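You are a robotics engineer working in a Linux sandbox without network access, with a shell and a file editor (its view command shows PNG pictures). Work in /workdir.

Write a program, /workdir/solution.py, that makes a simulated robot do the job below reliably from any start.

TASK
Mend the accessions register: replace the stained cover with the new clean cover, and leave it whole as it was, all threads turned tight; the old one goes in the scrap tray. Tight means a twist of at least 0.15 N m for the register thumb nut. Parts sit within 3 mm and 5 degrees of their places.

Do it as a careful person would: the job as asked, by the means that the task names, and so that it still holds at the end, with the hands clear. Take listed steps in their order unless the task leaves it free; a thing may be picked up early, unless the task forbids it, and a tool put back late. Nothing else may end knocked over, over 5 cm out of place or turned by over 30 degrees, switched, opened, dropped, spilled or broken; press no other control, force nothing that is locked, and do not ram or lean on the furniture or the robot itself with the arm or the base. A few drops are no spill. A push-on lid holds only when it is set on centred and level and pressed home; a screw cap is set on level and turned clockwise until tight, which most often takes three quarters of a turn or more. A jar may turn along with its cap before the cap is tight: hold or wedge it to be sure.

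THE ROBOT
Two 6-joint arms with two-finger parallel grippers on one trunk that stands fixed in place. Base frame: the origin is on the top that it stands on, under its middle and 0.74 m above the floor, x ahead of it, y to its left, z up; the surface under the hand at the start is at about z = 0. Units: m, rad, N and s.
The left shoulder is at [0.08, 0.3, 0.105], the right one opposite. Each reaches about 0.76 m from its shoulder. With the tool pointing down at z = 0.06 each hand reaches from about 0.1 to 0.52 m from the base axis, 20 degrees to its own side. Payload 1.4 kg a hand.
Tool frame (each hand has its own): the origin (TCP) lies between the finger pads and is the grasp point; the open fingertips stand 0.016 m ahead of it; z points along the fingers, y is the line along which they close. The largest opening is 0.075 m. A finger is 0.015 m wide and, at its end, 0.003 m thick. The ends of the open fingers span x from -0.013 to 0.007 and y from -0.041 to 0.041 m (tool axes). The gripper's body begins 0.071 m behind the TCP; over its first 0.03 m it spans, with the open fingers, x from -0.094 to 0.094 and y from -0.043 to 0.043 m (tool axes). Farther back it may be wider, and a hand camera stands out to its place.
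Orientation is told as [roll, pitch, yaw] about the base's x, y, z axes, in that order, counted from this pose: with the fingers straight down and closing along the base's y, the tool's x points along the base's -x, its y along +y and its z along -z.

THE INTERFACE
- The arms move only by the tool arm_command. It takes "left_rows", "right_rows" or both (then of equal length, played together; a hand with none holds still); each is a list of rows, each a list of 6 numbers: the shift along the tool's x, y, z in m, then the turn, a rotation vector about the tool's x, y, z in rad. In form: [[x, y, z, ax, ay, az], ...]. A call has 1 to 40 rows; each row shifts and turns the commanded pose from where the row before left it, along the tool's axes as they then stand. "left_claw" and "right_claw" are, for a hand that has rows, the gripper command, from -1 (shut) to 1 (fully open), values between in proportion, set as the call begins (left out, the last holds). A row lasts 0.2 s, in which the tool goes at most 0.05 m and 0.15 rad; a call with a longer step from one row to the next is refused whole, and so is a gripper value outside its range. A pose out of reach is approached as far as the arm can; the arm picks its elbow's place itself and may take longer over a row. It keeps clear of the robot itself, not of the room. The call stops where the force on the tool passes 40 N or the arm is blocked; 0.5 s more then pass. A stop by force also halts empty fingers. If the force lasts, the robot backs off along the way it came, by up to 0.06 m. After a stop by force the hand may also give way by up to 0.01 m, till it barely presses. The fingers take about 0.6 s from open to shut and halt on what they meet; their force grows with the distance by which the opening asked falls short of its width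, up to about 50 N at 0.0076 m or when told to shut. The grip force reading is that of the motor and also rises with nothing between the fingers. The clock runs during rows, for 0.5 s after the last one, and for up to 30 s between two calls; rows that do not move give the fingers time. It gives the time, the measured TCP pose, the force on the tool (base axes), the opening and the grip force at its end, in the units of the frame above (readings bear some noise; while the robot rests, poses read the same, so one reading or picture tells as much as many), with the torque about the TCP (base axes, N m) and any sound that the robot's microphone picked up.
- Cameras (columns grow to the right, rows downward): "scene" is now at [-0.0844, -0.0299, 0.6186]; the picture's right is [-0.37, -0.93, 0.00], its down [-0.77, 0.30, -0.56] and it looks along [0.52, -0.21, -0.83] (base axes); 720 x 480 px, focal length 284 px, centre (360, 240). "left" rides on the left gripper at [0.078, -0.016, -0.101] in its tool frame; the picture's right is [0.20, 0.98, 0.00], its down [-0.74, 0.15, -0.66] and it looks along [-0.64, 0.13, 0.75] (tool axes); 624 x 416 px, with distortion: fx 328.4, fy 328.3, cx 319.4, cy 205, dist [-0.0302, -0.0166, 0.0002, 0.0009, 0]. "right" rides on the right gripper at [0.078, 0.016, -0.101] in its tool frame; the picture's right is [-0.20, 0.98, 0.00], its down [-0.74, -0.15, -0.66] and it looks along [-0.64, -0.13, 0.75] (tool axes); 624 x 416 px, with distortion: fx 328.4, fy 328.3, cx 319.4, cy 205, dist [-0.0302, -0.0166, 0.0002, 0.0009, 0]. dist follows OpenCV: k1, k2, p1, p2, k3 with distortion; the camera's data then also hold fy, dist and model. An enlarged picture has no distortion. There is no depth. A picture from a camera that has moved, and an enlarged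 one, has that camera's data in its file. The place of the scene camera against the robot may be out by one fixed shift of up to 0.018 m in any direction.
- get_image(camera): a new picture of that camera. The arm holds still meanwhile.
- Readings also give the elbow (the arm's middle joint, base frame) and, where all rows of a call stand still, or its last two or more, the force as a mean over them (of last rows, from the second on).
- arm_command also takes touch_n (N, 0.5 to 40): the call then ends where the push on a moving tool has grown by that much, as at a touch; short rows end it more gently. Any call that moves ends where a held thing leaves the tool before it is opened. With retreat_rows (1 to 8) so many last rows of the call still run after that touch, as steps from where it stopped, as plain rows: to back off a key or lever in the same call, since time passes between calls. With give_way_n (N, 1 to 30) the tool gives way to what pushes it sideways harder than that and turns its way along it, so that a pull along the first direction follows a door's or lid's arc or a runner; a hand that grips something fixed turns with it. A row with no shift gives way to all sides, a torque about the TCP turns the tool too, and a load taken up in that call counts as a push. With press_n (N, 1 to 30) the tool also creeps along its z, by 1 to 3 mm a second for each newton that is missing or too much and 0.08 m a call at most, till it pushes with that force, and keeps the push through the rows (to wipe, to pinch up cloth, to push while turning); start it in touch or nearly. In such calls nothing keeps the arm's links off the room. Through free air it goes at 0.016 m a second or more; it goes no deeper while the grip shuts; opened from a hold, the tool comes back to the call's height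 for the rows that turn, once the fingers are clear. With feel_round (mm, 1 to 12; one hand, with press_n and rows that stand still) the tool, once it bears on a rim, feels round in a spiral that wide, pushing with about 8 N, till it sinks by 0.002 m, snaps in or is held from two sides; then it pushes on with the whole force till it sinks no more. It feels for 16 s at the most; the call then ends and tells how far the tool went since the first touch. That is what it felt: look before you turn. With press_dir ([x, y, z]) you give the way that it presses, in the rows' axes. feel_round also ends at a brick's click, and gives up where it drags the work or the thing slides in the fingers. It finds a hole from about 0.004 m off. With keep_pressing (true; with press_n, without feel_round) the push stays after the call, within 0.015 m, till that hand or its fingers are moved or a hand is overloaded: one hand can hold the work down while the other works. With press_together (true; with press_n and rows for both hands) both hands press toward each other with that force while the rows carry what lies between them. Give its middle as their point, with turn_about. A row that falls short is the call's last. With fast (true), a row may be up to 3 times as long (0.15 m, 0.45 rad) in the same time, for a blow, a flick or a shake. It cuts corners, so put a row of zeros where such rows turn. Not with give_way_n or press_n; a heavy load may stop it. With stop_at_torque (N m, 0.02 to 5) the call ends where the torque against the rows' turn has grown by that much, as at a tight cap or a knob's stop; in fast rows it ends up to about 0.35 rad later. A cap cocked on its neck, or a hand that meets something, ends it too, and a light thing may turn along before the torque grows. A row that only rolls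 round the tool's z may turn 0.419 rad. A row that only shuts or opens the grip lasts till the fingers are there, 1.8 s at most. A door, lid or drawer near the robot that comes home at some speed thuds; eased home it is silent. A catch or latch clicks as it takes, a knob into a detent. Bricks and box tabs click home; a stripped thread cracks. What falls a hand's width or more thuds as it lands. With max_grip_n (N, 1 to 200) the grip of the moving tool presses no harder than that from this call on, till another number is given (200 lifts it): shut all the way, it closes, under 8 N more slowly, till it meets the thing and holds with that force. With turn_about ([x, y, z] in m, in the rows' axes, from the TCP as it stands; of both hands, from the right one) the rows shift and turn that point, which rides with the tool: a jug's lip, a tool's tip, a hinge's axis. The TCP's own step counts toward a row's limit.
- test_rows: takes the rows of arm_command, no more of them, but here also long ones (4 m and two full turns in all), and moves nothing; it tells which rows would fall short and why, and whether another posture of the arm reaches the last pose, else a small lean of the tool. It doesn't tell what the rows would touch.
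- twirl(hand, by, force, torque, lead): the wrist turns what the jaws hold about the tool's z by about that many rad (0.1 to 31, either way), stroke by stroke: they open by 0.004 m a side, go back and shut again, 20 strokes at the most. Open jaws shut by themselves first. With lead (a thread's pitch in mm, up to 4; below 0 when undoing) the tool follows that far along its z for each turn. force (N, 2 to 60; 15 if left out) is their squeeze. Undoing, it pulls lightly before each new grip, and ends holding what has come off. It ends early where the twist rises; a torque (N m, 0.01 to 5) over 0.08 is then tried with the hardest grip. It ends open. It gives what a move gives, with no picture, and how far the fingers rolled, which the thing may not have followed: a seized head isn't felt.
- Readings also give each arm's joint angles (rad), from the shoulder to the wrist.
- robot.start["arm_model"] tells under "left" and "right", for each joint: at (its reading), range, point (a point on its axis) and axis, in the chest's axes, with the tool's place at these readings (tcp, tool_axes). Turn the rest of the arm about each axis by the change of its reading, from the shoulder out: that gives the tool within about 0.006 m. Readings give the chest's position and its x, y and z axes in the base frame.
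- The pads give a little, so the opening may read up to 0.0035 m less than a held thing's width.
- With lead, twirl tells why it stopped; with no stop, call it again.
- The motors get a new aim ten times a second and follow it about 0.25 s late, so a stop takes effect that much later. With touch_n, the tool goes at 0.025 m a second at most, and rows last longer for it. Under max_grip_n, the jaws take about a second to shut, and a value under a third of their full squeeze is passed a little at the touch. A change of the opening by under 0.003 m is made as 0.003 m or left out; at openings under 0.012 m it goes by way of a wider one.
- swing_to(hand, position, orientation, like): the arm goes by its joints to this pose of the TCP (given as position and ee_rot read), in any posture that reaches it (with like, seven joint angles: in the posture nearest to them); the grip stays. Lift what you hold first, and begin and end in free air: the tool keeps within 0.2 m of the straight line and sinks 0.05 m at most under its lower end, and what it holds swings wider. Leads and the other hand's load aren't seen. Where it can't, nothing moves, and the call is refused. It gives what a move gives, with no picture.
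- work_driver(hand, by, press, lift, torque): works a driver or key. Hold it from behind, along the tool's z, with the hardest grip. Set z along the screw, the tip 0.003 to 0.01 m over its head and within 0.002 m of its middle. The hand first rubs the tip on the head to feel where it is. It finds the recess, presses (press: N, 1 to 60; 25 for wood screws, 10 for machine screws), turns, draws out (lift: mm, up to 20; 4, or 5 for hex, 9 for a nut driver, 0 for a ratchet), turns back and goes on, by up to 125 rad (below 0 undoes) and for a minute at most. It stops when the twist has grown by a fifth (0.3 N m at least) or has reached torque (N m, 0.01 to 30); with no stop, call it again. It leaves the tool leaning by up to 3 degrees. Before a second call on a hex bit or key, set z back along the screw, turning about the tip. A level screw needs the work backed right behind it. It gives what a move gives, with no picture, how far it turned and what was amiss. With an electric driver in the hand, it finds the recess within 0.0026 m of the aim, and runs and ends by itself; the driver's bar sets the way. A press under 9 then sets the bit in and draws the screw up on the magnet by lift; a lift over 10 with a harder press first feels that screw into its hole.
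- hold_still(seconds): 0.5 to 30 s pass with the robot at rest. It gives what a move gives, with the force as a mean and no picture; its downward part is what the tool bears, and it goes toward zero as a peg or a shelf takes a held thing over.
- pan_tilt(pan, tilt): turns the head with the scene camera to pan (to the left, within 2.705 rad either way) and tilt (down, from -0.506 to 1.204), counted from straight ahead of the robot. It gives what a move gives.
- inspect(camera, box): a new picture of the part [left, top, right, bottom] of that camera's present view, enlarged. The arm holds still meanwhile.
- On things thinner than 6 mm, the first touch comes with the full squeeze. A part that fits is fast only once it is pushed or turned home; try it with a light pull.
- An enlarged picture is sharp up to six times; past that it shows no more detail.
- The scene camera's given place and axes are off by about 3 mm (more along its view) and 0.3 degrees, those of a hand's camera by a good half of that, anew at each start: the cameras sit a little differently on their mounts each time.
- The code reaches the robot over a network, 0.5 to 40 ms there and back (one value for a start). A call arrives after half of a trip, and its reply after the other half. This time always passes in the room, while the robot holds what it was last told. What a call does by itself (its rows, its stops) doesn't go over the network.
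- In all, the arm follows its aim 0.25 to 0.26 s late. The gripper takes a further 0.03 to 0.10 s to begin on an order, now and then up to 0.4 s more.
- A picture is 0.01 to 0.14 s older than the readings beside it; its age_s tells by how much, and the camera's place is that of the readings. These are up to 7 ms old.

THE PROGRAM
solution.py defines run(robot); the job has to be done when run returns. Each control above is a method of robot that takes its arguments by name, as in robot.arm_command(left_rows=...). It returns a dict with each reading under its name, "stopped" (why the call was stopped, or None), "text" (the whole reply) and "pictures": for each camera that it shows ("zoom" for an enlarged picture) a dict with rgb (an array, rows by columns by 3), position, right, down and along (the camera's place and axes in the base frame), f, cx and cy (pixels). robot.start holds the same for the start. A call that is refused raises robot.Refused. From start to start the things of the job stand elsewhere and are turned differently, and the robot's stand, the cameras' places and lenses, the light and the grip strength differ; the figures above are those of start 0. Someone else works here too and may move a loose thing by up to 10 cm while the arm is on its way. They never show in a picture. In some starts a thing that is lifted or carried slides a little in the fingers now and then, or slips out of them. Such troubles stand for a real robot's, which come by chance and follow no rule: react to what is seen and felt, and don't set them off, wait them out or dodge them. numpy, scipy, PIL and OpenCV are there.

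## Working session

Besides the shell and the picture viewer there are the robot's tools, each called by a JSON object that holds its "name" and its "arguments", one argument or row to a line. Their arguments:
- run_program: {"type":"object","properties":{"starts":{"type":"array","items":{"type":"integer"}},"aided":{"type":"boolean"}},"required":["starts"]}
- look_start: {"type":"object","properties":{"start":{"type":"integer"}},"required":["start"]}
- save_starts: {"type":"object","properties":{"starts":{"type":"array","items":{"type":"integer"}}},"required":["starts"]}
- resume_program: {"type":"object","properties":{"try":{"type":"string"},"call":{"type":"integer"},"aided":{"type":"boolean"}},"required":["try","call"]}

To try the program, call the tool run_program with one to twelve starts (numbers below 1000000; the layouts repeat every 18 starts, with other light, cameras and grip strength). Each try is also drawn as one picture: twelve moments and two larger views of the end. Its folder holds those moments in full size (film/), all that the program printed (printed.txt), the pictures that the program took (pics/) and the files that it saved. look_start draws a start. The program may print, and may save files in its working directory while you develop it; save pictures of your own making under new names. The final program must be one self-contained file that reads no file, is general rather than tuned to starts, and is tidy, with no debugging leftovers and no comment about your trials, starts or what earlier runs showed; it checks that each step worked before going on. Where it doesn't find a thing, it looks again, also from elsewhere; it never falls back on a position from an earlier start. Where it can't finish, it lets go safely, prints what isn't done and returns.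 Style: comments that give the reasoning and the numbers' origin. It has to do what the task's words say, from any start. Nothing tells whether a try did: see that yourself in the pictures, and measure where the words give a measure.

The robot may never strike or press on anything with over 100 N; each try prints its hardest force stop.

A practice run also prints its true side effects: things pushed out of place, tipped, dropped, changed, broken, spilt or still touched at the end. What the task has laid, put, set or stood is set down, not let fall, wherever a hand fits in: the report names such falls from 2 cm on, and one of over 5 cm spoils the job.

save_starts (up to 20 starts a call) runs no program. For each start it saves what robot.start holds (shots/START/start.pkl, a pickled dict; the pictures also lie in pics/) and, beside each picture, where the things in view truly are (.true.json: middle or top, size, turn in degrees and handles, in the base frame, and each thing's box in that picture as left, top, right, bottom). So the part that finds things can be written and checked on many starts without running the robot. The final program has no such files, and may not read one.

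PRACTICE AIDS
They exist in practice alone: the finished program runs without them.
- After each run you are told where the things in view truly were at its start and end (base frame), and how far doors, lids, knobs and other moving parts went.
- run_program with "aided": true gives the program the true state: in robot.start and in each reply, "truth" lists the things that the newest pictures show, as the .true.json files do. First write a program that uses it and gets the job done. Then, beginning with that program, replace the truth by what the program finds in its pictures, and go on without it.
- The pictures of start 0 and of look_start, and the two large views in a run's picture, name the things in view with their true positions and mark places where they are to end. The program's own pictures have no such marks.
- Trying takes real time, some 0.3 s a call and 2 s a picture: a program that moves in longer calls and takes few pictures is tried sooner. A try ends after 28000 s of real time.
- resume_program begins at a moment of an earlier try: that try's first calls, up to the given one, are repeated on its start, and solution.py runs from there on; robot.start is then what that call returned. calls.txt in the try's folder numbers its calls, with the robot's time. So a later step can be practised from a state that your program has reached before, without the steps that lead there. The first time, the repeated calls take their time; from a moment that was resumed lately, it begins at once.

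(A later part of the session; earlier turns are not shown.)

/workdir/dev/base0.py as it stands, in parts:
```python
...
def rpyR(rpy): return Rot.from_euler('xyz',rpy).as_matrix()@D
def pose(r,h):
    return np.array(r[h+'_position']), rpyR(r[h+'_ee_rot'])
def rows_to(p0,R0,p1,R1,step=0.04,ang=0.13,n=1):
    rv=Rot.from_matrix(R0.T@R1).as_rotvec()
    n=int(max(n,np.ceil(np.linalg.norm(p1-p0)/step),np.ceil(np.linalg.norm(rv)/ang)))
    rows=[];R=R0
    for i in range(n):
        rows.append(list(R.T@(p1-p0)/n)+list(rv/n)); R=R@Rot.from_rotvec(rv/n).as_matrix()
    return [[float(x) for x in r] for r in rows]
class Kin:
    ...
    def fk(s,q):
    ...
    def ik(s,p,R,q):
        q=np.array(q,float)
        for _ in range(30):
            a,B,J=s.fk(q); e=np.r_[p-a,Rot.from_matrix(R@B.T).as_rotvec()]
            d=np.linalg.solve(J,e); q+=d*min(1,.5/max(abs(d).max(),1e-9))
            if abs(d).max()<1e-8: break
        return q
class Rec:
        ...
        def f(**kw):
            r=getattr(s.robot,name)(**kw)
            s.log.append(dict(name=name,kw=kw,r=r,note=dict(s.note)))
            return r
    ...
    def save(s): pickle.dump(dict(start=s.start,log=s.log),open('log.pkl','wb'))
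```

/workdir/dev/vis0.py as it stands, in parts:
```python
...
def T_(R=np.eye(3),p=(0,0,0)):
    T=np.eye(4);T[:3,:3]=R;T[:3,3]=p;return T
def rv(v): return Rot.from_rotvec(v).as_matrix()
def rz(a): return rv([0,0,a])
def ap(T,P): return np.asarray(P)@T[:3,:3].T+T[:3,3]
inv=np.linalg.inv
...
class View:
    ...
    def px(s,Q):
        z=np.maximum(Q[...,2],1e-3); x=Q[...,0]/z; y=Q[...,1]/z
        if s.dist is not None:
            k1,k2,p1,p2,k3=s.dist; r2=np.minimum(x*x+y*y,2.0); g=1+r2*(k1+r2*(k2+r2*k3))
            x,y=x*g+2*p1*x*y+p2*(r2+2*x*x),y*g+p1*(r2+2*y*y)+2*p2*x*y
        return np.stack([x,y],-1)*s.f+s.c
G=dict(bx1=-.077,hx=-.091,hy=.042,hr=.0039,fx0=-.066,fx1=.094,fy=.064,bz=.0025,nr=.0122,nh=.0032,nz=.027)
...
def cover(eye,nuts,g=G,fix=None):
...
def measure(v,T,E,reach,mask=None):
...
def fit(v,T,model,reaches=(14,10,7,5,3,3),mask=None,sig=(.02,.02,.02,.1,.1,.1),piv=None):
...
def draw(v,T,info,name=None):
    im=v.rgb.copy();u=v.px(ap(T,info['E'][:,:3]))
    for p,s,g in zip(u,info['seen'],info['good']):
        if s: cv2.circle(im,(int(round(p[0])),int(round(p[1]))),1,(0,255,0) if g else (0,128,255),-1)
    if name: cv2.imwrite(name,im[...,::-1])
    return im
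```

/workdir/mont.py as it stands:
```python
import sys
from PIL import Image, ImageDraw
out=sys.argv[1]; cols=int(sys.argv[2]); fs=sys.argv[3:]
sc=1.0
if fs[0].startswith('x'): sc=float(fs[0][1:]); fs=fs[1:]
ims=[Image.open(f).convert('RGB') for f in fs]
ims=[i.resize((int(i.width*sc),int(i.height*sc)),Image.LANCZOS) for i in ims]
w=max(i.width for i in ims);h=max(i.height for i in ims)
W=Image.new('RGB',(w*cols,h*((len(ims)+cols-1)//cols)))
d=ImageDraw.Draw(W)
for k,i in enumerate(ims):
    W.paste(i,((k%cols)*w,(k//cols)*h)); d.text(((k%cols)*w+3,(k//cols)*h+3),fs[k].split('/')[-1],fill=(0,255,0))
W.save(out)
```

View /workdir/tmp/a.png

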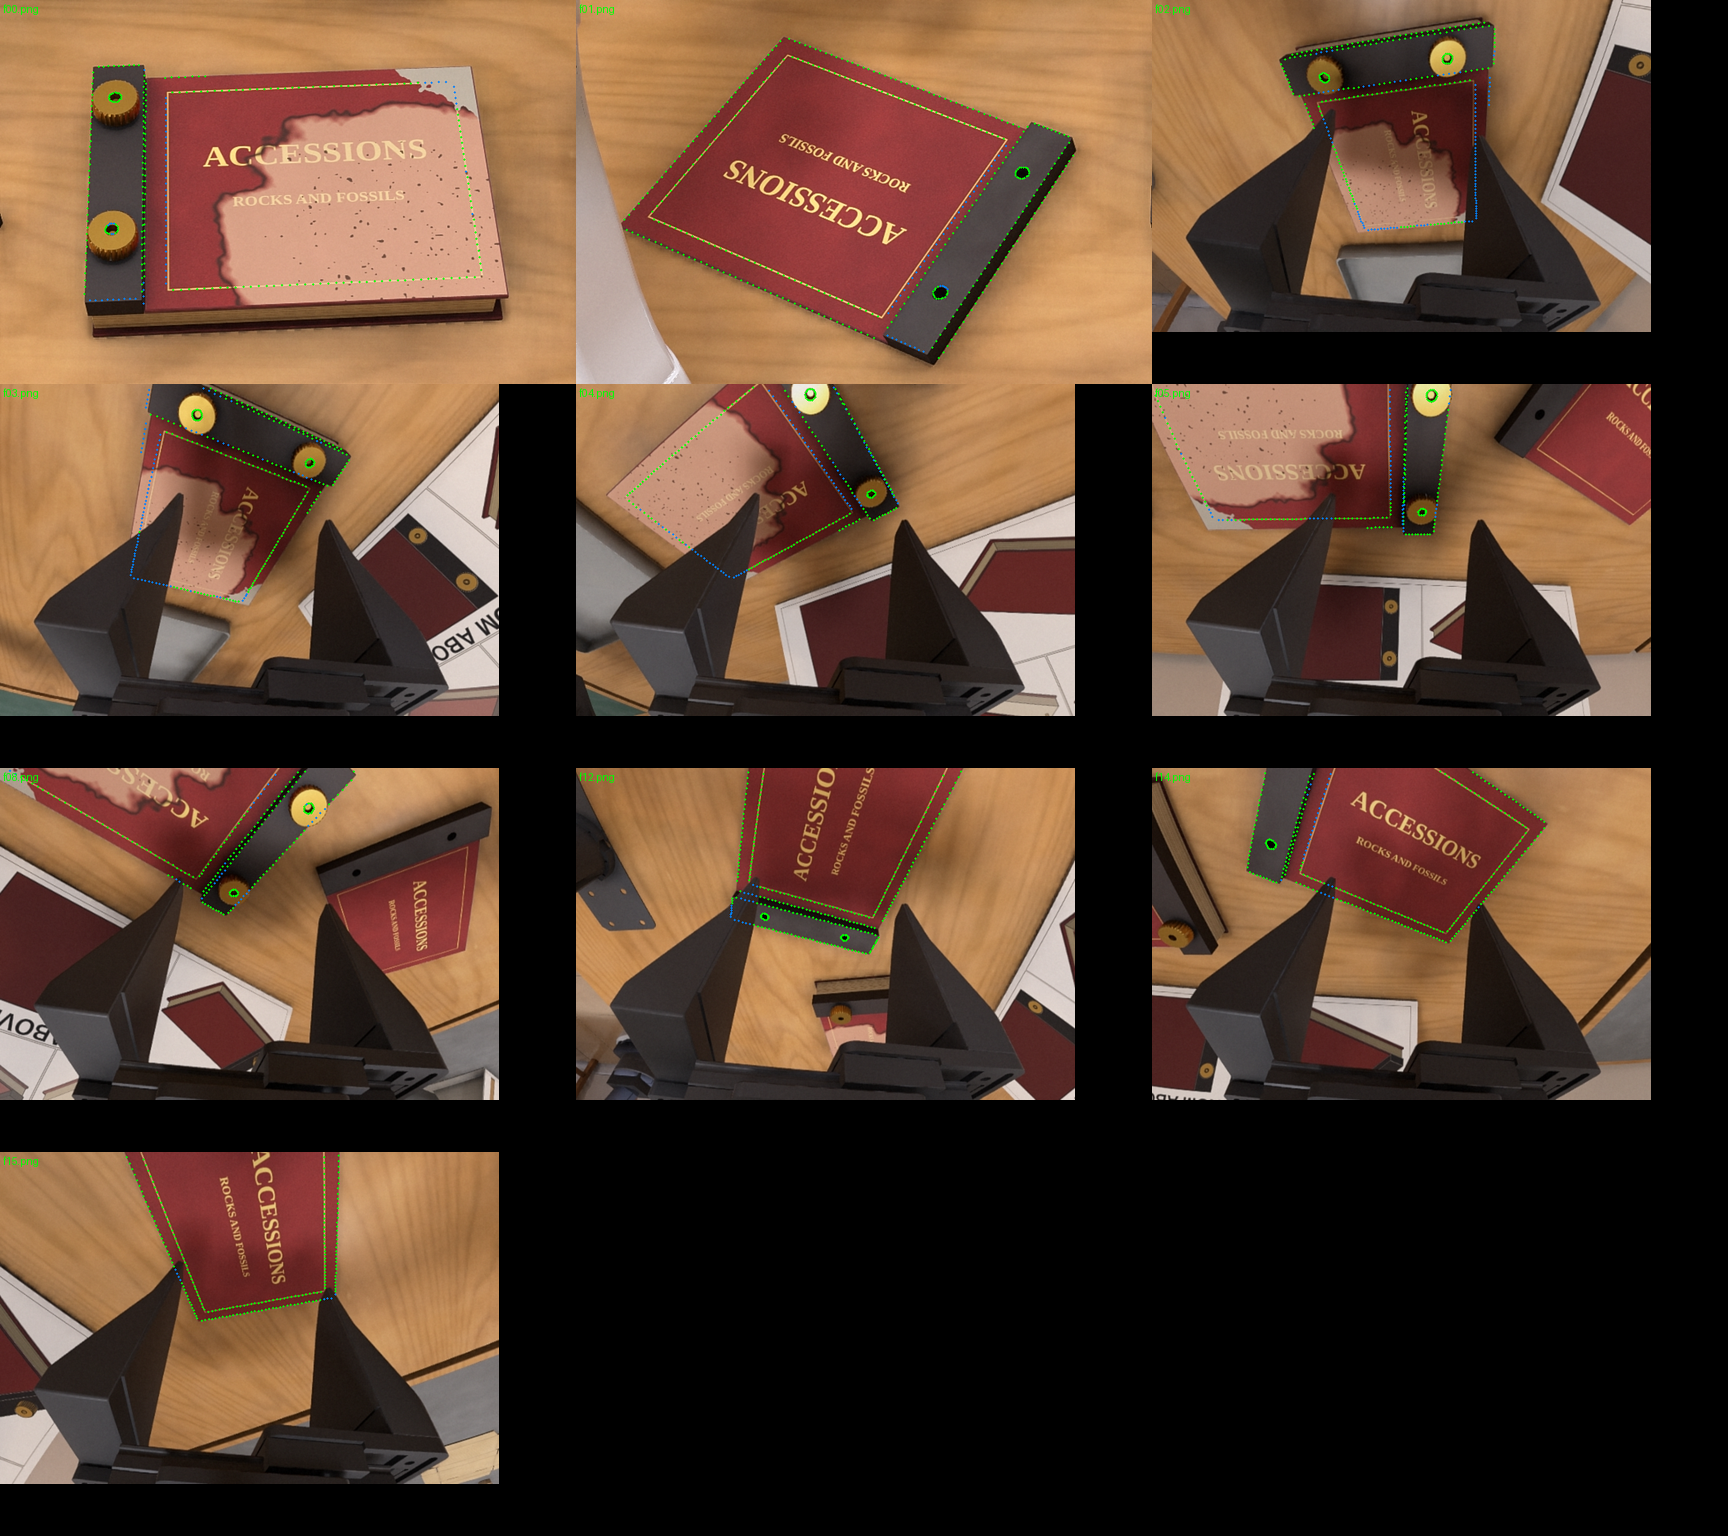

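```bash
cd /workdir && cat > dev/a4.py <<'EOF'
import sys; sys.path.insert(0,'dev')
from vis0 import *
import vis0,json,glob
from PIL import Image
from scipy.optimize import least_squares
np.set_printoptions(precision=2,suppress=True,linewidth=200)
L=pickle.load(open('runs/004_start2/log.pkl','rb'))
REG=T_(rz(np.radians(-85)),(0.347,0.01,.022)); CL=T_(rz(np.radians(69)),(0.299,0.289,0))
G.update(fx0=-.0652)
def lp(f):
    d=json.load(open(f[:-3]+'json')); d['rgb']=np.array(Image.open(f).convert('RGB')); return d
items=[];last=None;k=0
for e in L['log']:
    if e['name']=='arm_command': last=e
    if e['name'] not in('get_image','inspect'): continue
    pic=list(e['r']['pictures'].values())[0]; v=View(pic)
    reg=k==0 or 2<=k<12
    items.append([v,reg,T_(*pose(last['r'],'left')[::-1]) if last else None,last and last['r']['left_joint angles']]); k+=1
items=items[:19]
def init(v,reg,H):
    O=REG if reg else CL; best=None; rng=np.random.default_rng(0)
    piv=ap(inv(v.T),(H if H is not None else O)[:3,3])
    for t in range(12):
        w=v.T[:3,:3].T@np.radians([3,1,-3])*-1 if H is not None else 0
        R=rv(w+rng.normal(size=3)*(.015 if H is not None else .005)); T0=T_(R,piv-R@piv+rng.normal(size=3)*.005)@inv(v.T)@O
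        try: T,info=fit(v,T0,lambda eye:cover(eye,reg),reaches=(20,14,10,7,5,3,3),piv=piv)
        except Exception as ex: continue
        if best is None or info['good'].sum()>best[1]['good'].sum(): best=T,info
    return best[0]
Ts=[init(*i[:3]) for i in items]
keys=['bx1','hx','hy','hr','fx0','fx1','fy','bz','nh','nz']
for rep in range(3):
    ms=[]
    for (v,reg,H,q),T in zip(items,Ts):
        eye=inv(T)[:3,3];E=cover(eye,reg);m,n,seen,ok=measure(v,T,E,4);ms.append((eye,m,n,ok))
    def res(x):
        g=dict(G);g.update(zip(keys,x[:len(keys)]));out=[]
        for i,((v,reg,H,q),T,(eye,m,n,ok)) in enumerate(zip(items,Ts,ms)):
            d=x[len(keys)+6*i:][:6];E=cover(eye,reg,g)
            out.append(((v.px(ap(T@T_(rv(d[3:]),d[:3]),E[ok,:3]))-m[ok])*n[ok]).sum(1))
        return np.concatenate(out)
    s=least_squares(res,np.r_[[G[k] for k in keys],np.zeros(6*len(items))],loss='cauchy',f_scale=.3,x_scale=1e-3,max_nfev=12)
    G.update(zip(keys,s.x));Ts=[T@T_(rv(d[3:]),d[:3]) for T,d in zip(Ts,s.x[len(keys):].reshape(-1,6))]
    print({k:round(G[k]*1e3,2) for k in keys},np.median(abs(s.fun)))
for (v,reg,H,q),T in zip(items,Ts):
    if H is None: continue
    Ht=(REG if reg else CL)@inv(T)@inv(v.T)@H; w=Rot.from_matrix(Ht[:3,:3]@H[:3,:3].T).as_rotvec()
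    print('q',q,'dp',(Ht[:3,3]-H[:3,3])*1e3,'w',np.degrees(w))
EOF
time python3 dev/a4.py 2>/dev/null
```

```text
{'bx1': np.float64(-76.96), 'hx': np.float64(-91.08), 'hy': np.float64(42.32), 'hr': np.float64(3.62), 'fx0': np.float64(-64.85), 'fx1': np.float64(93.78), 'fy': np.float64(63.89), 'bz': np.float64(2.91), 'nh': np.float64(3.12), 'nz': np.float64(26.79)} 0.10861517507055478
{'bx1': np.float64(-76.98), 'hx': np.float64(-91.08), 'hy': np.float64(42.32), 'hr': np.float64(3.63), 'fx0': np.float64(-64.85), 'fx1': np.float64(93.74), 'fy': np.float64(63.88), 'bz': np.float64(2.92), 'nh': np.float64(3.14), 'nz': np.float64(26.79)} 0.10001622717372818
{'bx1': np.float64(-76.98), 'hx': np.float64(-91.08), 'hy': np.float64(42.32), 'hr': np.float64(3.63), 'fx0': np.float64(-64.85), 'fx1': np.float64(93.73), 'fy': np.float64(63.88), 'bz': np.float64(2.93), 'nh': np.float64(3.14), 'nz': np.float64(26.78)} 0.09996320127447439
q [0.764, 0.438, 0.0, 1.302, 1.407, 1.58, -1.016] dp [ 6.28  2.08 -0.19] w [ 3.14  0.18 -3.01]
q [0.733, 0.471, 0.0, 1.211, 1.443, 1.58, -0.49] dp [5.23 1.01 1.07] w [ 3.04  0.06 -3.41]
q [0.668, 0.494, 0.0, 1.178, 1.456, 1.58, 0.049] dp [4.49 2.07 0.57] w [ 2.98 -0.01 -3.45]
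q [0.604, 0.494, 0.0, 1.197, 1.456, 1.58, 0.581] dp [ 3.43  3.4  -1.25] w [ 3.1   0.51 -3.45]
q [0.56, 0.415, 0.0, 1.33, 1.424, 1.578, 1.14] dp [ 1.6   3.8  -2.17] w [ 3.14  0.85 -3.51]
q [0.55, 0.314, 0.0, 1.461, 1.396, 1.58, 1.731] dp [ 0.36  3.7  -2.94] w [ 3.21  0.83 -3.53]
q [0.552, 0.374, 0.0, 1.356, 1.403, 1.58, 1.161] dp [ 2.97  4.1  -1.64] w [ 3.02  0.52 -3.19]
q [0.588, 0.456, 0.0, 1.236, 1.436, 1.578, 0.607] dp [ 4.84  5.   -0.52] w [ 3.08  0.32 -2.9 ]
q [0.651, 0.497, 0.0, 1.169, 1.461, 1.58, 0.072] dp [5.73 4.08 0.6 ] w [ 3.    0.1  -2.94]
q [0.714, 0.497, 0.0, 1.18, 1.459, 1.58, -0.468] dp [6.4  3.53 0.85] w [ 3.16  0.32 -2.93]
q [0.232, -0.124, 0.0, 1.96, 1.318, 1.581, -1.562] dp [ 1.25 -1.08  1.1 ] w [ 1.9   1.54 -2.96]
q [0.171, -0.016, 0.0, 1.871, 1.306, 1.58, -0.752] dp [ 1.56 -0.22  1.82] w [ 1.76  1.43 -3.14]
q [0.044, 0.033, 0.0, 1.82, 1.304, 1.581, 0.024] dp [0.41 0.81 1.03] w [ 1.45  1.53 -3.11]
q [-0.082, 0.01, 0.0, 1.841, 1.304, 1.583, 0.796] dp [-1.82 -1.21 -0.21] w [ 1.56  2.01 -3.06]
q [-0.134, -0.131, 0.0, 1.97, 1.307, 1.583, 1.644] dp [-2.75 -1.89 -2.11] w [ 1.31  2.45 -3.02]
q [0.019, 0.195, 0.0, 1.752, 1.216, 1.581, 0.042] dp [0.83 1.91 1.23] w [ 1.57  1.74 -2.58]
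q [0.021, 0.199, 0.0, 1.473, 1.464, 1.581, 0.042] dp [0.06 4.11 0.86] w [ 0.81  1.13 -2.89]
real	0m35.305s
user	0m39.399s
sys	0m0.244s
```

```bash
cd /workdir && cat > dev/a5.py <<'EOF'
import sys; sys.path.insert(0,'dev')
from vis0 import *
np.set_printoptions(precision=3,suppress=True,linewidth=200)
L=pickle.load(open('runs/004_start2/log.pkl','rb'))
m=L['start']['arm_model']['left'];K=Kin(m);rg=np.array(m['range'])[K.k]
print(rg)
for yaw in (0,1.57):
  for tilt in (0,.2,.4,.6):
    s=''
    for z in (.02,.04,.06,.08,.1,.13,.16,.2):
        ok=[];q=K.at
        for rr in (np.arange(.3,.8,.005),np.arange(.3,.0,-.005)):
          q=K.at
          for r in rr:
            p=np.array([.06+r,.3,z]);R=rv([0,-tilt,0])@rpyR([0,0,yaw])
            try: q=K.ik(p,R,q)
            except: break
            a,B,_=K.fk(q)
            if np.linalg.norm(a-p)>1e-4: break
            if (q>rg[:,0]+.04).all() and (q<rg[:,1]-.04).all(): ok.append(r)
        s+=f' z{z}: {min(ok):.3f}-{max(ok):.3f}' if ok else f' z{z}: none'
    print('yaw',yaw,'tilt',tilt,s)
# force reading against joint error
X=[];Y=[];Js=[]
for e in L['log']:
    r=e['r']
    if e['name']!='arm_command' or not e['note']['tag'].startswith('ax'): continue
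    q=np.array(r['left_joint angles'])[K.k]; p,R=pose(r,'left'); n=e['note']
    X.append(K.ik(n['p'],n['R'],q)-K.ik(p,R,q)); Y.append(np.r_[r['left_mean force'],r['left_moment']]); Js.append(K.fk(q)[2])
X=np.array(X);Y=np.array(Y)
print('dq pct',np.percentile(X,[5,95],axis=0)*1e3)
A=np.linalg.lstsq(np.c_[X,np.ones(len(X))],Y,rcond=None)[0]; print(A); print((np.c_[X,np.ones(len(X))]@A-Y).std(0))
print(np.mean(Js,0)); print(np.mean(Js,0).T@A[:6].T)
EOF
python3 dev/a5.py
```

```text
[[-2.583  3.019]
 [-1.536  2.059]
 [ 0.035  3.054]
 [-1.536  1.536]
 [ 0.035  3.107]
 [-2.059  2.059]]
yaw 0 tilt 0  z0.02: 0.005-0.460 z0.04: 0.005-0.450 z0.06: 0.015-0.435 z0.08: 0.030-0.420 z0.1: 0.050-0.400 z0.13: 0.085-0.360 z0.16: 0.155-0.295 z0.2: none
yaw 0 tilt 0.2  z0.02: 0.010-0.515 z0.04: 0.015-0.505 z0.06: 0.020-0.500 z0.08: 0.030-0.490 z0.1: 0.045-0.475 z0.13: 0.070-0.450 z0.16: 0.100-0.420 z0.2: 0.175-0.345
yaw 0 tilt 0.4  z0.02: 0.025-0.565 z0.04: 0.025-0.555 z0.06: 0.030-0.550 z0.08: 0.035-0.540 z0.1: 0.045-0.530 z0.13: 0.060-0.515 z0.16: 0.075-0.495 z0.2: 0.115-0.460
yaw 0 tilt 0.6  z0.02: 0.080-0.615 z0.04: 0.070-0.610 z0.06: 0.055-0.600 z0.08: 0.040-0.595 z0.1: 0.045-0.585 z0.13: 0.050-0.570 z0.16: 0.060-0.550 z0.2: 0.080-0.525
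yaw 1.57 tilt 0  z0.02: 0.005-0.505 z0.04: 0.005-0.490 z0.06: 0.035-0.480 z0.08: 0.055-0.465 z0.1: 0.080-0.445 z0.13: 0.125-0.405 z0.16: 0.195-0.335 z0.2: none
yaw 1.57 tilt 0.2  z0.02: 0.005-0.555 z0.04: 0.005-0.550 z0.06: 0.045-0.545 z0.08: 0.060-0.535 z0.1: 0.075-0.520 z0.13: 0.100-0.500 z0.16: 0.130-0.470 z0.2: 0.195-0.405
yaw 1.57 tilt 0.4  z0.02: 0.005-0.605 z0.04: 0.005-0.600 z0.06: 0.070-0.595 z0.08: 0.075-0.585 z0.1: 0.085-0.580 z0.13: 0.100-0.565 z0.16: 0.110-0.545 z0.2: 0.140-0.515
yaw 1.57 tilt 0.6  z0.02: 0.030-0.655 z0.04: 0.080-0.650 z0.06: 0.090-0.645 z0.08: 0.100-0.640 z0.1: 0.105-0.630 z0.13: 0.110-0.615 z0.16: 0.120-0.600 z0.2: 0.130-0.575
dq pct [[ -7.347 -32.593 -23.753 -17.955 -13.264 -11.869]
 [ 11.738  22.769  20.526  15.512  17.548  14.428]]
[[  26.271   73.222   -2.37    -0.293    0.318   -0.18 ]
 [-111.696   53.928    3.498    0.033   -0.103    0.   ]
 [ 105.447  -53.743   85.601   -0.173   -0.159    0.334]
 [ -13.287   14.639  -14.199   -1.836   -3.36     0.217]
 [  -0.175   -7.763    4.598   -2.674    1.717    0.027]
 [  10.595    5.335    1.174    0.121   -0.145   -3.108]
 [  -0.534    0.162   -0.309   -0.001   -0.008    0.005]]
[0.66  0.404 0.343 0.021 0.021 0.02 ]
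[[-0.18  -0.006 -0.216 -0.213  0.077  0.   ]
 [-0.299  0.003  0.113  0.111  0.147 -0.044]
 [ 0.    -0.329 -0.212  0.04  -0.021  0.   ]
 [ 0.     0.463  0.463  0.463  0.886  0.008]
 [ 0.     0.886  0.886  0.886 -0.463  0.003]
 [-1.     0.    -0.    -0.    -0.006  1.   ]]
[[-26.462   4.029  -3.291  -2.197   2.326  -0.4  ]
 [  0.997  -0.394 -29.152   0.964  -1.251  -0.505]
 [  3.232  29.346 -47.146   3.694  -1.527  -2.005]
 [  2.596  29.787 -25.139   0.048  -0.355  -1.684]
 [ 12.444  -0.633  -1.734   1.367  -4.42    1.766]
 [ -3.398  -2.373   2.71   -0.455   0.353  -3.34 ]]
```

```bash
cd /workdir && sed -i 's/^G=dict(.*/G=dict(bx1=-.077,hx=-.091,hy=.0423,hr=.00365,fx0=-.06485,fx1=.09375,fy=.0639,bz=.003,nr=.0122,nh=.00315,nz=.027)/' dev/vis0.py && cat > dev/arm0.py <<'EOF'
def logR(R): return Rot.from_matrix(R).as_rotvec()
class Arm:
    def __init__(s,rb,side):
        s.rb=rb;s.side=side;m=rb.start['arm_model'][side];s.K=Kin(m);s.rg=np.array(m['range'])[s.K.k]
        s.band=np.array([9.5,27,21.5,16,15,12.5])*1e-3;s.slack=np.zeros(6);s.q=s.K.at
        s.Re=np.eye(3);s.dp=np.zeros(3);s.read(rb.start)
    def read(s,r):
        p,R=pose(r,s.side);s.r=r;s.Tr=T_(R,p);s.q=s.K.ik(p,R,np.array(r[s.side+'_joint angles'])[s.K.k]);s.width=r[s.side+'_width']
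    @property
    def T(s): return T_(s.Re@s.Tr[:3,:3],s.Tr[:3,3]+s.dp)
    def ik(s,T,q=None): return s.K.ik(T[:3,3]-s.dp,s.Re.T@T[:3,:3],s.q if q is None else q)
    def follow(s,qs,ff=1.,free=True,still=2,**kw):
        qs=np.vstack([s.q,qs]);sl=s.slack.copy();cm=[s.q+sl]
        for k in range(1,len(qs)):
            d=qs[k]-qs[k-1]
            new=np.clip(sl+d*40,np.minimum(-s.band*ff,sl),np.maximum(s.band*ff,sl))
            if k==1 and len(qs)>2: cm.append(qs[0]+new)
            sl=new;cm.append(qs[k]+sl)
        rows=[];P=[s.K.fk(q)[:2] for q in cm]
        for a,b in zip(P,P[1:]): rows+=rows_to(*a,*b,step=.045,ang=.14)
        rows+=[[0.]*6]*still;q0=s.q;sl0=s.slack
        for i in range(0,len(rows),40):
            r=s.rb.arm_command(**{s.side+'_rows':rows[i:i+40]},**kw);s.read(r)
            if r['stopped']: print('STOP',r['stopped']);break
        s.slack=cm[-1]-s.q;s.raw=s.slack.copy()
        if free:
            moved=(abs(s.q-q0)>.003)&(abs(sl)>s.band*ff*.99)&(np.sign(s.q-q0)==np.sign(sl))
            s.slack=np.where(moved,np.sign(sl)*s.band,np.clip(s.slack,-s.band,s.band))
    def line(s,T,step=.03,ang=.12,**kw):
        A=s.T;w=logR(T[:3,:3]@A[:3,:3].T);d=T[:3,3]-A[:3,3]
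        n=int(max(1,np.ceil(np.linalg.norm(d)/step),np.ceil(np.linalg.norm(w)/ang)));qs=[s.q]
        for k in range(1,n+1): qs.append(s.ik(T_(rv(w*k/n)@A[:3,:3],A[:3,3]+d*k/n),qs[-1]))
        s.follow(qs[1:],**kw)
    def miss(s,T):
        A=s.T;return np.r_[T[:3,3]-A[:3,3],logR(T[:3,:3]@A[:3,:3].T)]
    def settle(s,T,tol=.0004,n=8,verbose=False):
        for i in range(n):
            e=s.miss(T)
            if verbose: print('   settle',i,np.round(e*1e3,1),np.round((s.ik(T)-s.q)*1e3,1),np.round(s.slack*1e3,1))
            if np.linalg.norm(e[:3])<tol and np.linalg.norm(e[3:])<.01: break
            J=s.K.fk(s.q)[2]*np.array([1,1,1,.06,.06,.06])[:,None];ew=e*[1,1,1,.06,.06,.06]
            best=None
            for m in range(1,64):
                use=np.array([(m>>j)&1 for j in range(6)],bool);d=np.zeros(6);d[use]=np.linalg.lstsq(J[:,use],ew,rcond=None)[0]
                rev=abs(np.sign(d)*s.band-s.slack)*use
                c=np.sum((J@d-ew)**2)+np.sum((J**2).sum(0)*((.0004*use)**2+(.04*rev)**2))
                if best is None or c<best[0]: best=c,d
            d=best[1];want=np.where(d!=0,np.sign(d)*s.band,s.slack)
            step=d+(want-s.slack)*np.where(abs(want-s.slack)>.004,.9,1)
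            s.nudge(step)
        return i
    def nudge(s,step):
        qc=s.q+s.slack;q0=s.q
        s.read(s.rb.arm_command(**{s.side+'_rows':rows_to(*s.K.fk(qc)[:2],*s.K.fk(qc+step)[:2])+[[0.]*6]*2}))
        dq=s.q-q0
        s.slack=np.where((abs(dq)>.002)&(dq*step>0),np.sign(dq)*s.band,np.clip(qc+step-s.q,-s.band,s.band))
    def grip(s,width,**kw):
        s.read(s.rb.arm_command(**{s.side+'_rows':[[0.]*6]*3,s.side+'_claw':float(np.clip(width/.075*2-1,-1,1))},**kw))
    def fix(s,O,model,tries=1,box=None,tag=None):
        pic=s.rb.inspect(camera=s.side,box=box)['pictures']['zoom'] if box else s.rb.get_image(camera=s.side)['pictures'][s.side]
        v=View(pic);C=inv(s.Tr)@v.T;piv=inv(C)[:3,3];Tp=inv(s.T@C)@O;best=None;rng=np.random.default_rng(0)
        for t in range(tries):
            R=rv(rng.normal(size=3)*.04*(t>0));T0=T_(R,piv-R@piv+rng.normal(size=3)*.005*(t>0))@Tp
            try: T,info=fit(v,T0,model,reaches=(20,14,10,7,5,3,3),piv=piv)
            except Exception: continue
            if best is None or info['good'].sum()>best[1]['good'].sum(): best=T,info
        T,info=best;H=O@inv(T)@inv(C);s.Re=H[:3,:3]@s.Tr[:3,:3].T;s.dp=H[:3,3]-s.Tr[:3,3]
        print('fix',tag,info['good'].sum(),info['seen'].sum(),round(info['rms'],2),'dp',np.round(s.dp*1e3,1),'w',np.round(np.degrees(logR(s.Re)),2),'tcp in obj',np.round(ap(inv(O),H[:3,3])*1e3,1),flush=True)
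        if tag: draw(v,T,info,tag+'.png')
def down(p,yaw): return T_(rpyR([0,0,yaw]),p)
def truth(r,name): return [T_(rz(np.radians(t['yaw'])),[*t['centre'][:2],t['foot_top_z'][0]]) for t in r['truth'] if t['name']==name and 'centre' in t]
EOF
cat > dev/e2.py <<'EOF'
def run(robot):
    np.set_printoptions(precision=3,suppress=True,linewidth=200)
    rb=Rec(robot)
    try: go(rb)
    finally: rb.save()
def scene_zoom(rb,p,half=45):
    v=View(rb.start['pictures']['scene']);u=v.px(ap(inv(v.T),p))
    return rb.inspect(camera='scene',box=[int(u[0]-half*1.5),int(u[1]-half),int(u[0]+half*1.5),int(u[1]+half)])
def go(rb):
    a=Arm(rb,'left');O=truth(rb.start,'stained cover')[0];reg=lambda eye:cover(eye,True)
    nut=ap(O,[-.091,-.0423,0]);print(nut)
    a.line(down([nut[0]+.02,nut[1]-.02,.11],0));a.fix(O,reg,20,tag='a')
    for k,(z,y) in enumerate([(.09,0),(.085,.8),(.085,-.8),(.08,0)]):
        T=down([*nut[:2],z],y);a.line(T);a.settle(T,verbose=True);a.fix(O,reg,tag=f'b{k}');scene_zoom(rb,T[:3,3],30)
    for w in (.055,.04,.025,.012,0,.036):
        a.grip(w);rb.get_image(camera='left');print(a.width)
    scene_zoom(rb,T[:3,3],30)
    a.settle(T,verbose=True)
    T=down([*nut[:2],.036+.016+.003],0);a.line(T,step=.005);a.settle(T,verbose=True);a.fix(O,reg,tag='c')
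    rb.inspect(camera='left',box=[200,60,440,220]);scene_zoom(rb,T[:3,3],30)
    a.grip(0,max_grip_n=20);print(a.r['text']);a.fix(O,reg,tag='d');rb.inspect(camera='left',box=[200,60,440,220])
    for k in range(4):
        r=rb.twirl(hand='left',by=-6.28,force=20,lead=-1.0);print(r['text']);a.read(r);a.fix(O,reg,tag=f'e{k}');scene_zoom(rb,T[:3,3],30)
        print(r['truth'])
EOF
cat > dev/mk0.sh <<'EOF'
cd /workdir; (cat dev/base0.py; grep -v '^from base0' dev/vis0.py; cat dev/arm0.py dev/$1) > solution.py
EOF
bash dev/mk0.sh e2.py
```

```text
(no output)
```

{"name": "run_program", "arguments": {
  "starts": [2],
  "aided": true
}}

```text
start 2: the program ran to its end; ended at 127 s after 90 calls; force stops 0; side effects: register old is still touched; register nut0 is still touched; picture: runs/005_start2/film.png
truly, at the start (base frame, m): accessions register middle [0.347, 0.01, 0.023], turned -85.0 degrees; clean cover middle [0.299, 0.289, 0.007], turned 69.0 degrees; register thumb nut middle [0.297, 0.097, 0.042], turned -85.0 degrees; register thumb nut middle [0.38, 0.105, 0.042], turned -85.0 degrees; stained cover middle [0.347, 0.01, 0.029], turned -85.0 degrees; scrap tray top [0.34, -0.28, 0.004], turned -90.0 degrees; scrap tray middle [0.34, -0.28, 0.012], turned -90.0 degrees; register leaflet middle [0.604, 0.128, 0.133], turned -91.0 degrees
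truly, at the end (base frame, m): accessions register middle [0.389, 0.066, 0.023], turned -35.0 degrees; clean cover middle [0.298, 0.29, 0.007], turned 69.0 degrees; register thumb nut middle [0.291, 0.085, 0.043], turned 28.0 degrees; register thumb nut middle [0.34, 0.153, 0.042], turned -35.0 degrees; stained cover middle [0.388, 0.066, 0.029], turned -36.0 degrees; scrap tray top [0.34, -0.28, 0.004], turned -90.0 degrees; scrap tray middle [0.34, -0.28, 0.012], turned -90.0 degrees; register leaflet middle [0.612, 0.129, 0.133], turned -90.0 degrees
0, 'tilt': 0, 'foot_top_z': [0.022, 0.036]}, {'name': 'scrap tray', 'top': [0.34, -0.28, 0.004], 'size': [0.244, 0.194], 'yaw': -90.0}, {'name': 'scrap tray', 'centre': [0.34, -0.28, 0.012], 'size': [0.25, 0.2, 0.024], 'yaw': -90.0, 'tilt': 0, 'foot_top_z': [0.0, 0.024]}, {'name': 'register leaflet', 'centre': [0.612, 0.129, 0.133], 'size': [0.42, 0.193, 0.265], 'yaw': -90.0, 'tilt': 0, 'foot_top_z': [0.0, 0.265]}]
time: 126.5
left_position: [0.2964, 0.0862, 0.0563]
left_ee_rot: [-0.003, 0.032, 1.014]
left_wrist_force: [1.6, -1.4, 0.5]
left_mean force: [2.55, -1.95, 0.23]
left_moment: [-0.11, -0.1, -0.13]
left_width: 0.0247
left_gripper_force: 17.7
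left_joint angles: [0.581, 0.192, 0.0, 1.897, 1.049, 1.539, 1.595]
left_elbow: [0.119, 0.2611, 0.3641]
right_position: [0.398, -0.2933, 0.1216]
right_ee_rot: [0.014, 0.017, -0.005]
right_wrist_force: [0.4, 0.5, 0.0]
right_mean force: [0.08, 0.11, -0.19]
right_moment: [-0.04, -0.05, 0.0]
right_width: 0.0749
right_gripper_force: 0.0
right_joint angles: [0.01, 0.45, 0.0, 1.288, 1.422, 1.557, 0.016]
right_elbow: [0.1951, -0.2989, 0.3429]
chest position: [-0.0001, -0.0, 0.1047]
chest axes: [[1.0, 0.0, 0.0], [0.0, 1.0, 0.0], [0.0, 0.0, 1.0]]
head pan, tilt: [0.035, 0.991]
fingers rolled: 0.0
strokes: 0
stopped: the jaws are shut, and hold nothing
fix e3 39 236 0.64 dp [1.5 5.8 0.4] w [ 2.67  9.15 -1.8 ] tcp in obj [-86.  -41.7  34.7]
[{'name': 'accessions register', 'centre': [0.389, 0.066, 0.023], 'size': [0.21, 0.15, 0.045], 'yaw': -35.0, 'tilt': 0, 'foot_top_z': [0.0, 0.045]}, {'name': 'clean cover', 'centre': [0.298, 0.29, 0.007], 'size': [0.21, 0.15, 0.014], 'yaw': 69.0, 'tilt': 0, 'foot_top_z': [0.0, 0.014]}, {'name': 'register thumb nut', 'centre': [0.291, 0.085, 0.043], 'size': [0.025, 0.025, 0.013], 'yaw': 28.0, 'tilt': 0, 'foot_top_z': [0.036, 0.049]}, {'name': 'register thumb nut', 'centre': [0.34, 0.153, 0.042], 'size': [0.025, 0.025, 0.013], 'yaw': -35.0, 'tilt': 0, 'foot_top_z': [0.036, 0.049]}, {'name': 'stained cover', 'centre': [0.388, 0.066, 0.029], 'size': [0.21, 0.15, 0.014], 'yaw': -36.0, 'tilt': 0, 'foot_top_z': [0.022, 0.036]}, {'name': 'scrap tray', 'top': [0.34, -0.28, 0.004], 'size': [0.244, 0.194], 'yaw': -90.0}, {'name': 'scrap tray', 'centre': [0.34, -0.28, 0.012], 'size': [0.25, 0.2, 0.024], 'yaw': -90.0, 'tilt': 0, 'foot_top_z': [0.0, 0.024]}, {'name': 'register leaflet', 'centre': [0.612, 0.129, 0.133], 'size': [0.42, 0.193, 0.265], 'yaw': -90.0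, 'tilt': 0, 'foot_top_z': [0.0, 0.265]}]
```

```bash
cd /workdir/runs/005_start2 && grep -v -e '^right_' -e '^chest' -e '^head' -e elbow -e '^\[{' printed.txt | cut -c1-220; cd /workdir; python3 mont.py tmp/a.png 3 x0.8 $(ls runs/005_start2/pics/*_zoom.png)
```

```text
[0.297 0.097 0.022]
fix a 246 302 0.45 dp [ 5.2  4.2 -0.3] w [ 2.95  0.3  -3.13] tcp in obj [-72.6 -20.5  86.4]
   settle 0 [-0.1 -2.5  0.9 -5.6 -1.6 -4.4] [ 5.   1.  -5.  -1.  -3.2  0.8] [ -9.5 -27.   21.5 -16.  -15.   12.5]
   settle 1 [ 0.5  0.6  0.1  5.4  3.3 -1.2] [-1.1  5.9 -7.6  7.6  2.1 -2.4] [  9.5 -27.   18.9 -16.  -15.   12.5]
   settle 2 [ 0.1  0.3  0.8  4.4  6.4 -3. ] [ -0.8   6.9 -11.1  11.9  -0.6  -4.1] [  9.5 -26.6  15.4 -11.7  15.   10.9]
   settle 3 [0.  0.1 0.6 4.4 6.2 0. ] [ -0.4   6.7 -10.   10.9  -0.5  -0.7] [  9.5 -27.   16.4 -12.7  15.  -12.5]
   settle 4 [0.  0.1 0.3 5.4 8.2 0.1] [ -0.6   8.9 -11.3  12.2  -1.   -0.9] [  9.3 -27.   15.2 -11.4  14.5 -12.5]
fix b0 213 260 0.4 dp [ 4.5  5.6 -2.7] w [ 3.17  0.31 -3.03] tcp in obj [-92.4 -42.9  65.3]
   settle 0 [-0.8 -0.7 -1.1  1.8  0.7 -7. ] [ 3.9  2.1  1.8 -2.4  1.2 -3.2] [ -9.5 -27.   21.5 -16.  -15.   12.5]
   settle 1 [ 0.9  0.9  0.4  4.  -0.6  3.9] [-2.3  1.8 -4.3  4.4  3.5  1.5] [  9.5 -27.   21.5 -16.  -12.7 -12.5]
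   settle 2 [-0.4 -1.3  0.5  6.8 -0.3 -0.2] [ 7.2  4.2 -7.9  7.1  6.   6.8] [ -9.5 -27.   17.9 -13.4 -10.2  -7.2]
   settle 3 [ 0.5  0.3 -0.8  8.8  9.  -0.9] [ -0.8  12.8 -11.9  11.5   1.8  -2.3] [  9.5 -27.   13.9 -16.   15.   12.5]
   settle 4 [ 0.9  0.1  0.2  7.4  7.6 -1.9] [ -1.1  12.3 -15.2  13.5   1.5  -3.5] [  9.2 -27.   21.5 -16.   15.   12.5]
   settle 5 [ 0.7  0.1  0.6  1.6 11.9 -4.6] [ -4.6  12.2 -15.4  13.9  -5.9  -9.6] [  5.7 -27.   21.3 -16.   15.   12.5]
   settle 6 [ 0.1 -1.   0.5  4.5 10.1  2.2] [  1.2  11.6 -14.9  14.1  -2.2   3. ] [ -9.5 -27.   21.5 -16.  -15.  -12.5]
   settle 7 [ 0.6  0.3 -0.1 15.9  4.9 -2.3] [  3.4  13.3 -16.9  16.8  10.2   0.4] [ -7.3 -25.3  19.4 -16.  -15.   12.5]
fix b1 160 239 0.23 dp [ 2.5  5.7 -3.7] w [ 3.34  0.48 -3.13] tcp in obj [-90.7 -45.2  61.7]
   settle 0 [-2.  -0.   1.5 -5.4 -8.  -2.9] [  5.  -15.6  13.2  -7.3   1.9   2.4] [  9.5  27.  -21.5  16.   15.  -12.5]
   settle 1 [-0.9  0.4 -0.8 -5.4 -7.   4.1] [  0.9 -11.6  17.3 -14.5   1.    5.3] [  9.5 -27.  -17.4  16.   14.1  -9.6]
   settle 2 [ 1.7 -1.2 -0.3 -0.3  0.9  0.4] [-0.9  8.4 -9.6  1.7 -0.9 -0.5] [  7.7 -27.   21.5 -16.   12.2  12.5]
   settle 3 [ 0.1 -0.5  0.3  2.6  7.9  0.7] [ -0.7   8.4 -11.1  10.2  -3.7  -0.4] [  7.9 -27.   20.  -16.   15.   12.5]
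   settle 4 [ 0.6 -0.   0.3  2.6  7.8  2.7] [ -3.    8.6 -11.3  10.2  -3.7  -0.6] [  9.5 -27.   19.8 -16.   15.   12.5]
   settle 5 [-1.8 -0.9  0.2  3.3 14.7 -6.2] [  2.5   8.9 -10.6  14.5  -7.7  -4.1] [ -9.5 -27.   20.5 -16.   10.9  12.5]
   settle 6 [ 0.9  0.4 -0.   3.3  7.1  2.7] [ -3.9   8.6 -10.    9.1  -2.7  -1.5] [  9.5 -27.   21.   16.  -15.  -12.5]
   settle 7 [-0.6 -1.4 -0.   3.3  7.2  0.7] [  3.    8.7 -10.2   8.9  -2.5   3.4] [ -9.5 -26.9  20.8  15.9 -15.  -12.5]
fix b2 192 320 0.31 dp [ 7.1  5.  -0.9] w [ 3.35 -0.22 -2.98] tcp in obj [-90.4 -40.1  65.8]
   settle 0 [-1.6  1.8  0.1  6.7  1.3  1. ] [ 0.4 -4.2  4.9  4.5  4.4  1.1] [ -9.5 -27.   21.5 -16.  -15.   12.5]
   settle 1 [-0.2 -0.5  0.2  2.7  3.8 -6.9] [ 2.   5.4 -7.2  6.3 -0.2 -5. ] [ -7.8 -27.   21.5 -14.2  15.   12.5]
   settle 2 [ 0.8  0.5 -0.1  4.6  4.9  8.2] [-3.2  6.9 -7.6  7.5  0.5  4.7] [  9.5 -26.1  21.1 -15.6  15.  -12.5]
   settle 3 [-0.9 -1.5  0.6  0.7  5.8 -6.7] [ 4.3  5.5 -8.5  7.7 -2.9 -2.7] [ -9.5 -27.   20.2 -15.5  15.   12.5]
   settle 4 [ 0.4  0.4  0.3  2.7  5.6 -3.7] [-2.1  6.3 -8.3  8.2 -1.5 -6.1] [  9.5 -27.   20.3 -16.   15.    9.1]
   settle 5 [ 0.2  0.2 -0.7  6.7 12.4  0.7] [ -2.2  13.5 -12.3  12.8  -2.6  -2.1] [  9.4 -27.   16.3 -11.4  15.  -12.5]
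   settle 6 [-0.1  0.1 -0.5  4.6 14.7 -5.2] [ -2.3  13.8 -13.2  13.9  -5.7  -8.2] [  9.2 -26.6  21.5 -16.   15.   12.5]
   settle 7 [ 0.5 -1.   1.1  2.6 14.6 -3.2] [ -1.6  15.7 -21.8  19.3  -7.1  -5.4] [  9.5 -24.8  21.5 -16.   13.6 -12.5]
fix b3 207 256 0.42 dp [ 5.7  6.  -1.9] w [ 3.08 -0.07 -3.  ] tcp in obj [-91.7 -43.2  56. ]
0.055
0.0401
0.025
0.012
0.0
0.036
   settle 0 [ 1.1 -0.1  1.5 -1.7 -9.5  3.8] [ 0.1 -5.7 -0.6 -2.3  4.6  4.3] [  9.1  27.  -21.5  16.  -15.  -12.5]
   settle 1 [-0.1 -0.3  1.  -4.7 -4.2 -1.9] [ 0.5 -5.7  2.6 -3.1 -1.  -1.1] [  9.5  26.9 -21.5  16.   15.   12.5]
   settle 2 [-0.8  0.4 -1.3 -2.7 -2.3  0.2] [ 0.1 -5.8 12.1 -9.8 -0.6  0.4] [  9.5  26.9 -21.5  16.   15.  -10.2]
   settle 3 [-0.9  0.2 -1.3 -0.7 -1.6  5.2] [ 0.7 -4.5 10.6 -7.8  0.5  6. ] [  9.5  27.  -21.5  16.   15.  -12.5]
   settle 4 [ 0.1  0.4  0.1 -6.7 -6.3 -1. ] [ -1.7  -8.8   9.8 -10.   -1.3  -2.3] [  9.5  27.  -21.5  16.   14.6  12.5]
   settle 5 [  0.3  -0.    0.7 -13.7  -4.5   3.1] [ -4.7 -10.7  10.4 -11.6  -8.   -1.2] [  6.5  25.1 -21.4  14.4  15.  -12.3]
   settle 6 [ -0.4  -1.   -0.3  -7.7 -11.6   4.7] [  3.1 -12.2  14.9 -16.7   1.2   8.4] [ -9.5  23.6 -21.5  16.  -15.  -12.5]
   settle 7 [  0.6   2.3   0.1  -2.8 -13.7   6.6] [ -4.2 -15.5  17.  -13.7   6.3   3. ] [  9.5  20.3 -19.4 -16.   -9.9  12.5]
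   settle 0 [ 0.9  1.6  2.1 -4.7 -6.4  1. ] [ -5.4 -10.    3.3  -1.    0.2  -4.1] [  9.5  27.   21.5 -16.   15.   12.5]
   settle 1 [ 0.4 -1.  -0.3  0.3  0.8 -1.7] [ 1.7  4.5 -4.7  0.9 -0.2  0. ] [ -9.5 -27.   21.5 -14.1  14.6 -12.5]
   settle 2 [ 0.9  0.9 -0.5  2.3  4.4  5.5] [-4.7  5.2 -4.1  4.  -1.1  0.6] [  9.5 -26.3  21.5 -16.   13.7 -11.9]
   settle 3 [-1.6 -0.4 -0.2  5.3  7.9 -4.3] [ 3.8  5.3 -5.2  9.2 -0.7 -0.9] [ -9.5 -26.2  21.5 -16.   14.1  10.5]
   settle 4 [ 1.3 -0.1 -0.4  0.3  0.6  0.3] [-2.1  5.1 -5.1  0.7 -0.2 -1.8] [  9.5 -26.4  21.5  16.   14.6  12.1]
   settle 5 [ 0.   0.7  0.1  4.3  7.9 -3.3] [-2.1  6.9 -8.3 10.4 -1.7 -5.8] [  9.5 -24.6  18.2 -16.   15.    8.2]
   settle 6 [ 0.6 -2.5  0.1  2.3  5.  -6.4] [  5.   12.6 -16.1   8.7  -1.2  -1.7] [ -9.5 -18.9  10.5  13.   15.  -12.5]
   settle 7 [ 1.5  0.5  0.6 -6.7 -4.4  1.1] [-5.2 -4.1  2.1 -5.5 -2.6 -3.8] [  9.5  27.  -21.5  16.   13.6 -12.5]
fix c 179 243 0.53 dp [ 4.3  3.8 -1.8] w [ 2.81  0.21 -3.27] tcp in obj [-90.2 -42.6  33.4]
time: 76.0
left_position: [0.2922, 0.0922, 0.0571]
left_ee_rot: [-0.045, 0.003, 0.053]
left_wrist_force: [-4.1, 2.3, 0.9]
left_mean force: [-3.83, 1.41, -0.07]
left_moment: [0.04, -0.03, -0.04]
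left_width: 0.024
left_gripper_force: 17.2
left_joint angles: [0.621, 0.281, 0.0, 1.777, 1.059, 1.534, 0.674]
left joints allow a turn about the tool's z of: [2.793, -1.396]
fix d 169 244 0.48 dp [ 4.6  3.9 -2. ] w [ 2.76  0.16 -3.34] tcp in obj [-90.2 -42.5  33.1]
time: 120.2
left_position: [0.2964, 0.0862, 0.0563]
left_ee_rot: [-0.003, 0.032, 1.014]
left_wrist_force: [1.9, -1.5, 0.7]
left_mean force: [2.33, -2.43, 0.33]
left_moment: [-0.13, -0.13, -0.13]
left_width: 0.0247
left_gripper_force: 17.9
left_joint angles: [0.581, 0.192, 0.0, 1.897, 1.049, 1.539, 1.595]
fingers rolled: -1.326
strokes: 4
stopped: the grip shut on nothing
fix e0 29 240 0.68 dp [ 3.2  6.1 -2.8] w [-1.12  2.35 -2.01] tcp in obj [-86.1 -40.1  31.5]
time: 122.3
left_position: [0.2964, 0.0862, 0.0563]
left_ee_rot: [-0.003, 0.032, 1.014]
left_wrist_force: [2.1, -1.9, -0.3]
left_mean force: [2.33, -2.09, 0.25]
left_moment: [-0.08, -0.1, -0.13]
left_width: 0.0247
left_gripper_force: 17.9
left_joint angles: [0.581, 0.192, 0.0, 1.897, 1.049, 1.539, 1.595]
fingers rolled: 0.0
strokes: 0
stopped: the jaws are shut, and hold nothing
fix e1 37 241 0.6 dp [-1.5  2.2  6.7] w [ 2.9   5.56 -3.49] tcp in obj [-82.7 -45.   41. ]
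time: 124.4
left_position: [0.2964, 0.0862, 0.0563]
left_ee_rot: [-0.003, 0.032, 1.014]
left_wrist_force: [2.1, -1.9, 0.2]
left_mean force: [2.44, -2.12, 0.19]
left_moment: [-0.11, -0.14, -0.14]
left_width: 0.0247
left_gripper_force: 18.0
left_joint angles: [0.581, 0.192, 0.0, 1.897, 1.049, 1.539, 1.595]
fingers rolled: 0.0
strokes: 0
stopped: the jaws are shut, and hold nothing
fix e2 40 238 0.53 dp [0.6 0.7 5.7] w [ 6.3   6.81 -2.23] tcp in obj [-81.  -43.1  40. ]
time: 126.5
left_position: [0.2964, 0.0862, 0.0563]
left_ee_rot: [-0.003, 0.032, 1.014]
left_wrist_force: [1.6, -1.4, 0.5]
left_mean force: [2.55, -1.95, 0.23]
left_moment: [-0.11, -0.1, -0.13]
left_width: 0.0247
left_gripper_force: 17.7
left_joint angles: [0.581, 0.192, 0.0, 1.897, 1.049, 1.539, 1.595]
fingers rolled: 0.0
strokes: 0
stopped: the jaws are shut, and hold nothing
fix e3 39 236 0.64 dp [1.5 5.8 0.4] w [ 2.67  9.15 -1.8 ] tcp in obj [-86.  -41.7  34.7]
```

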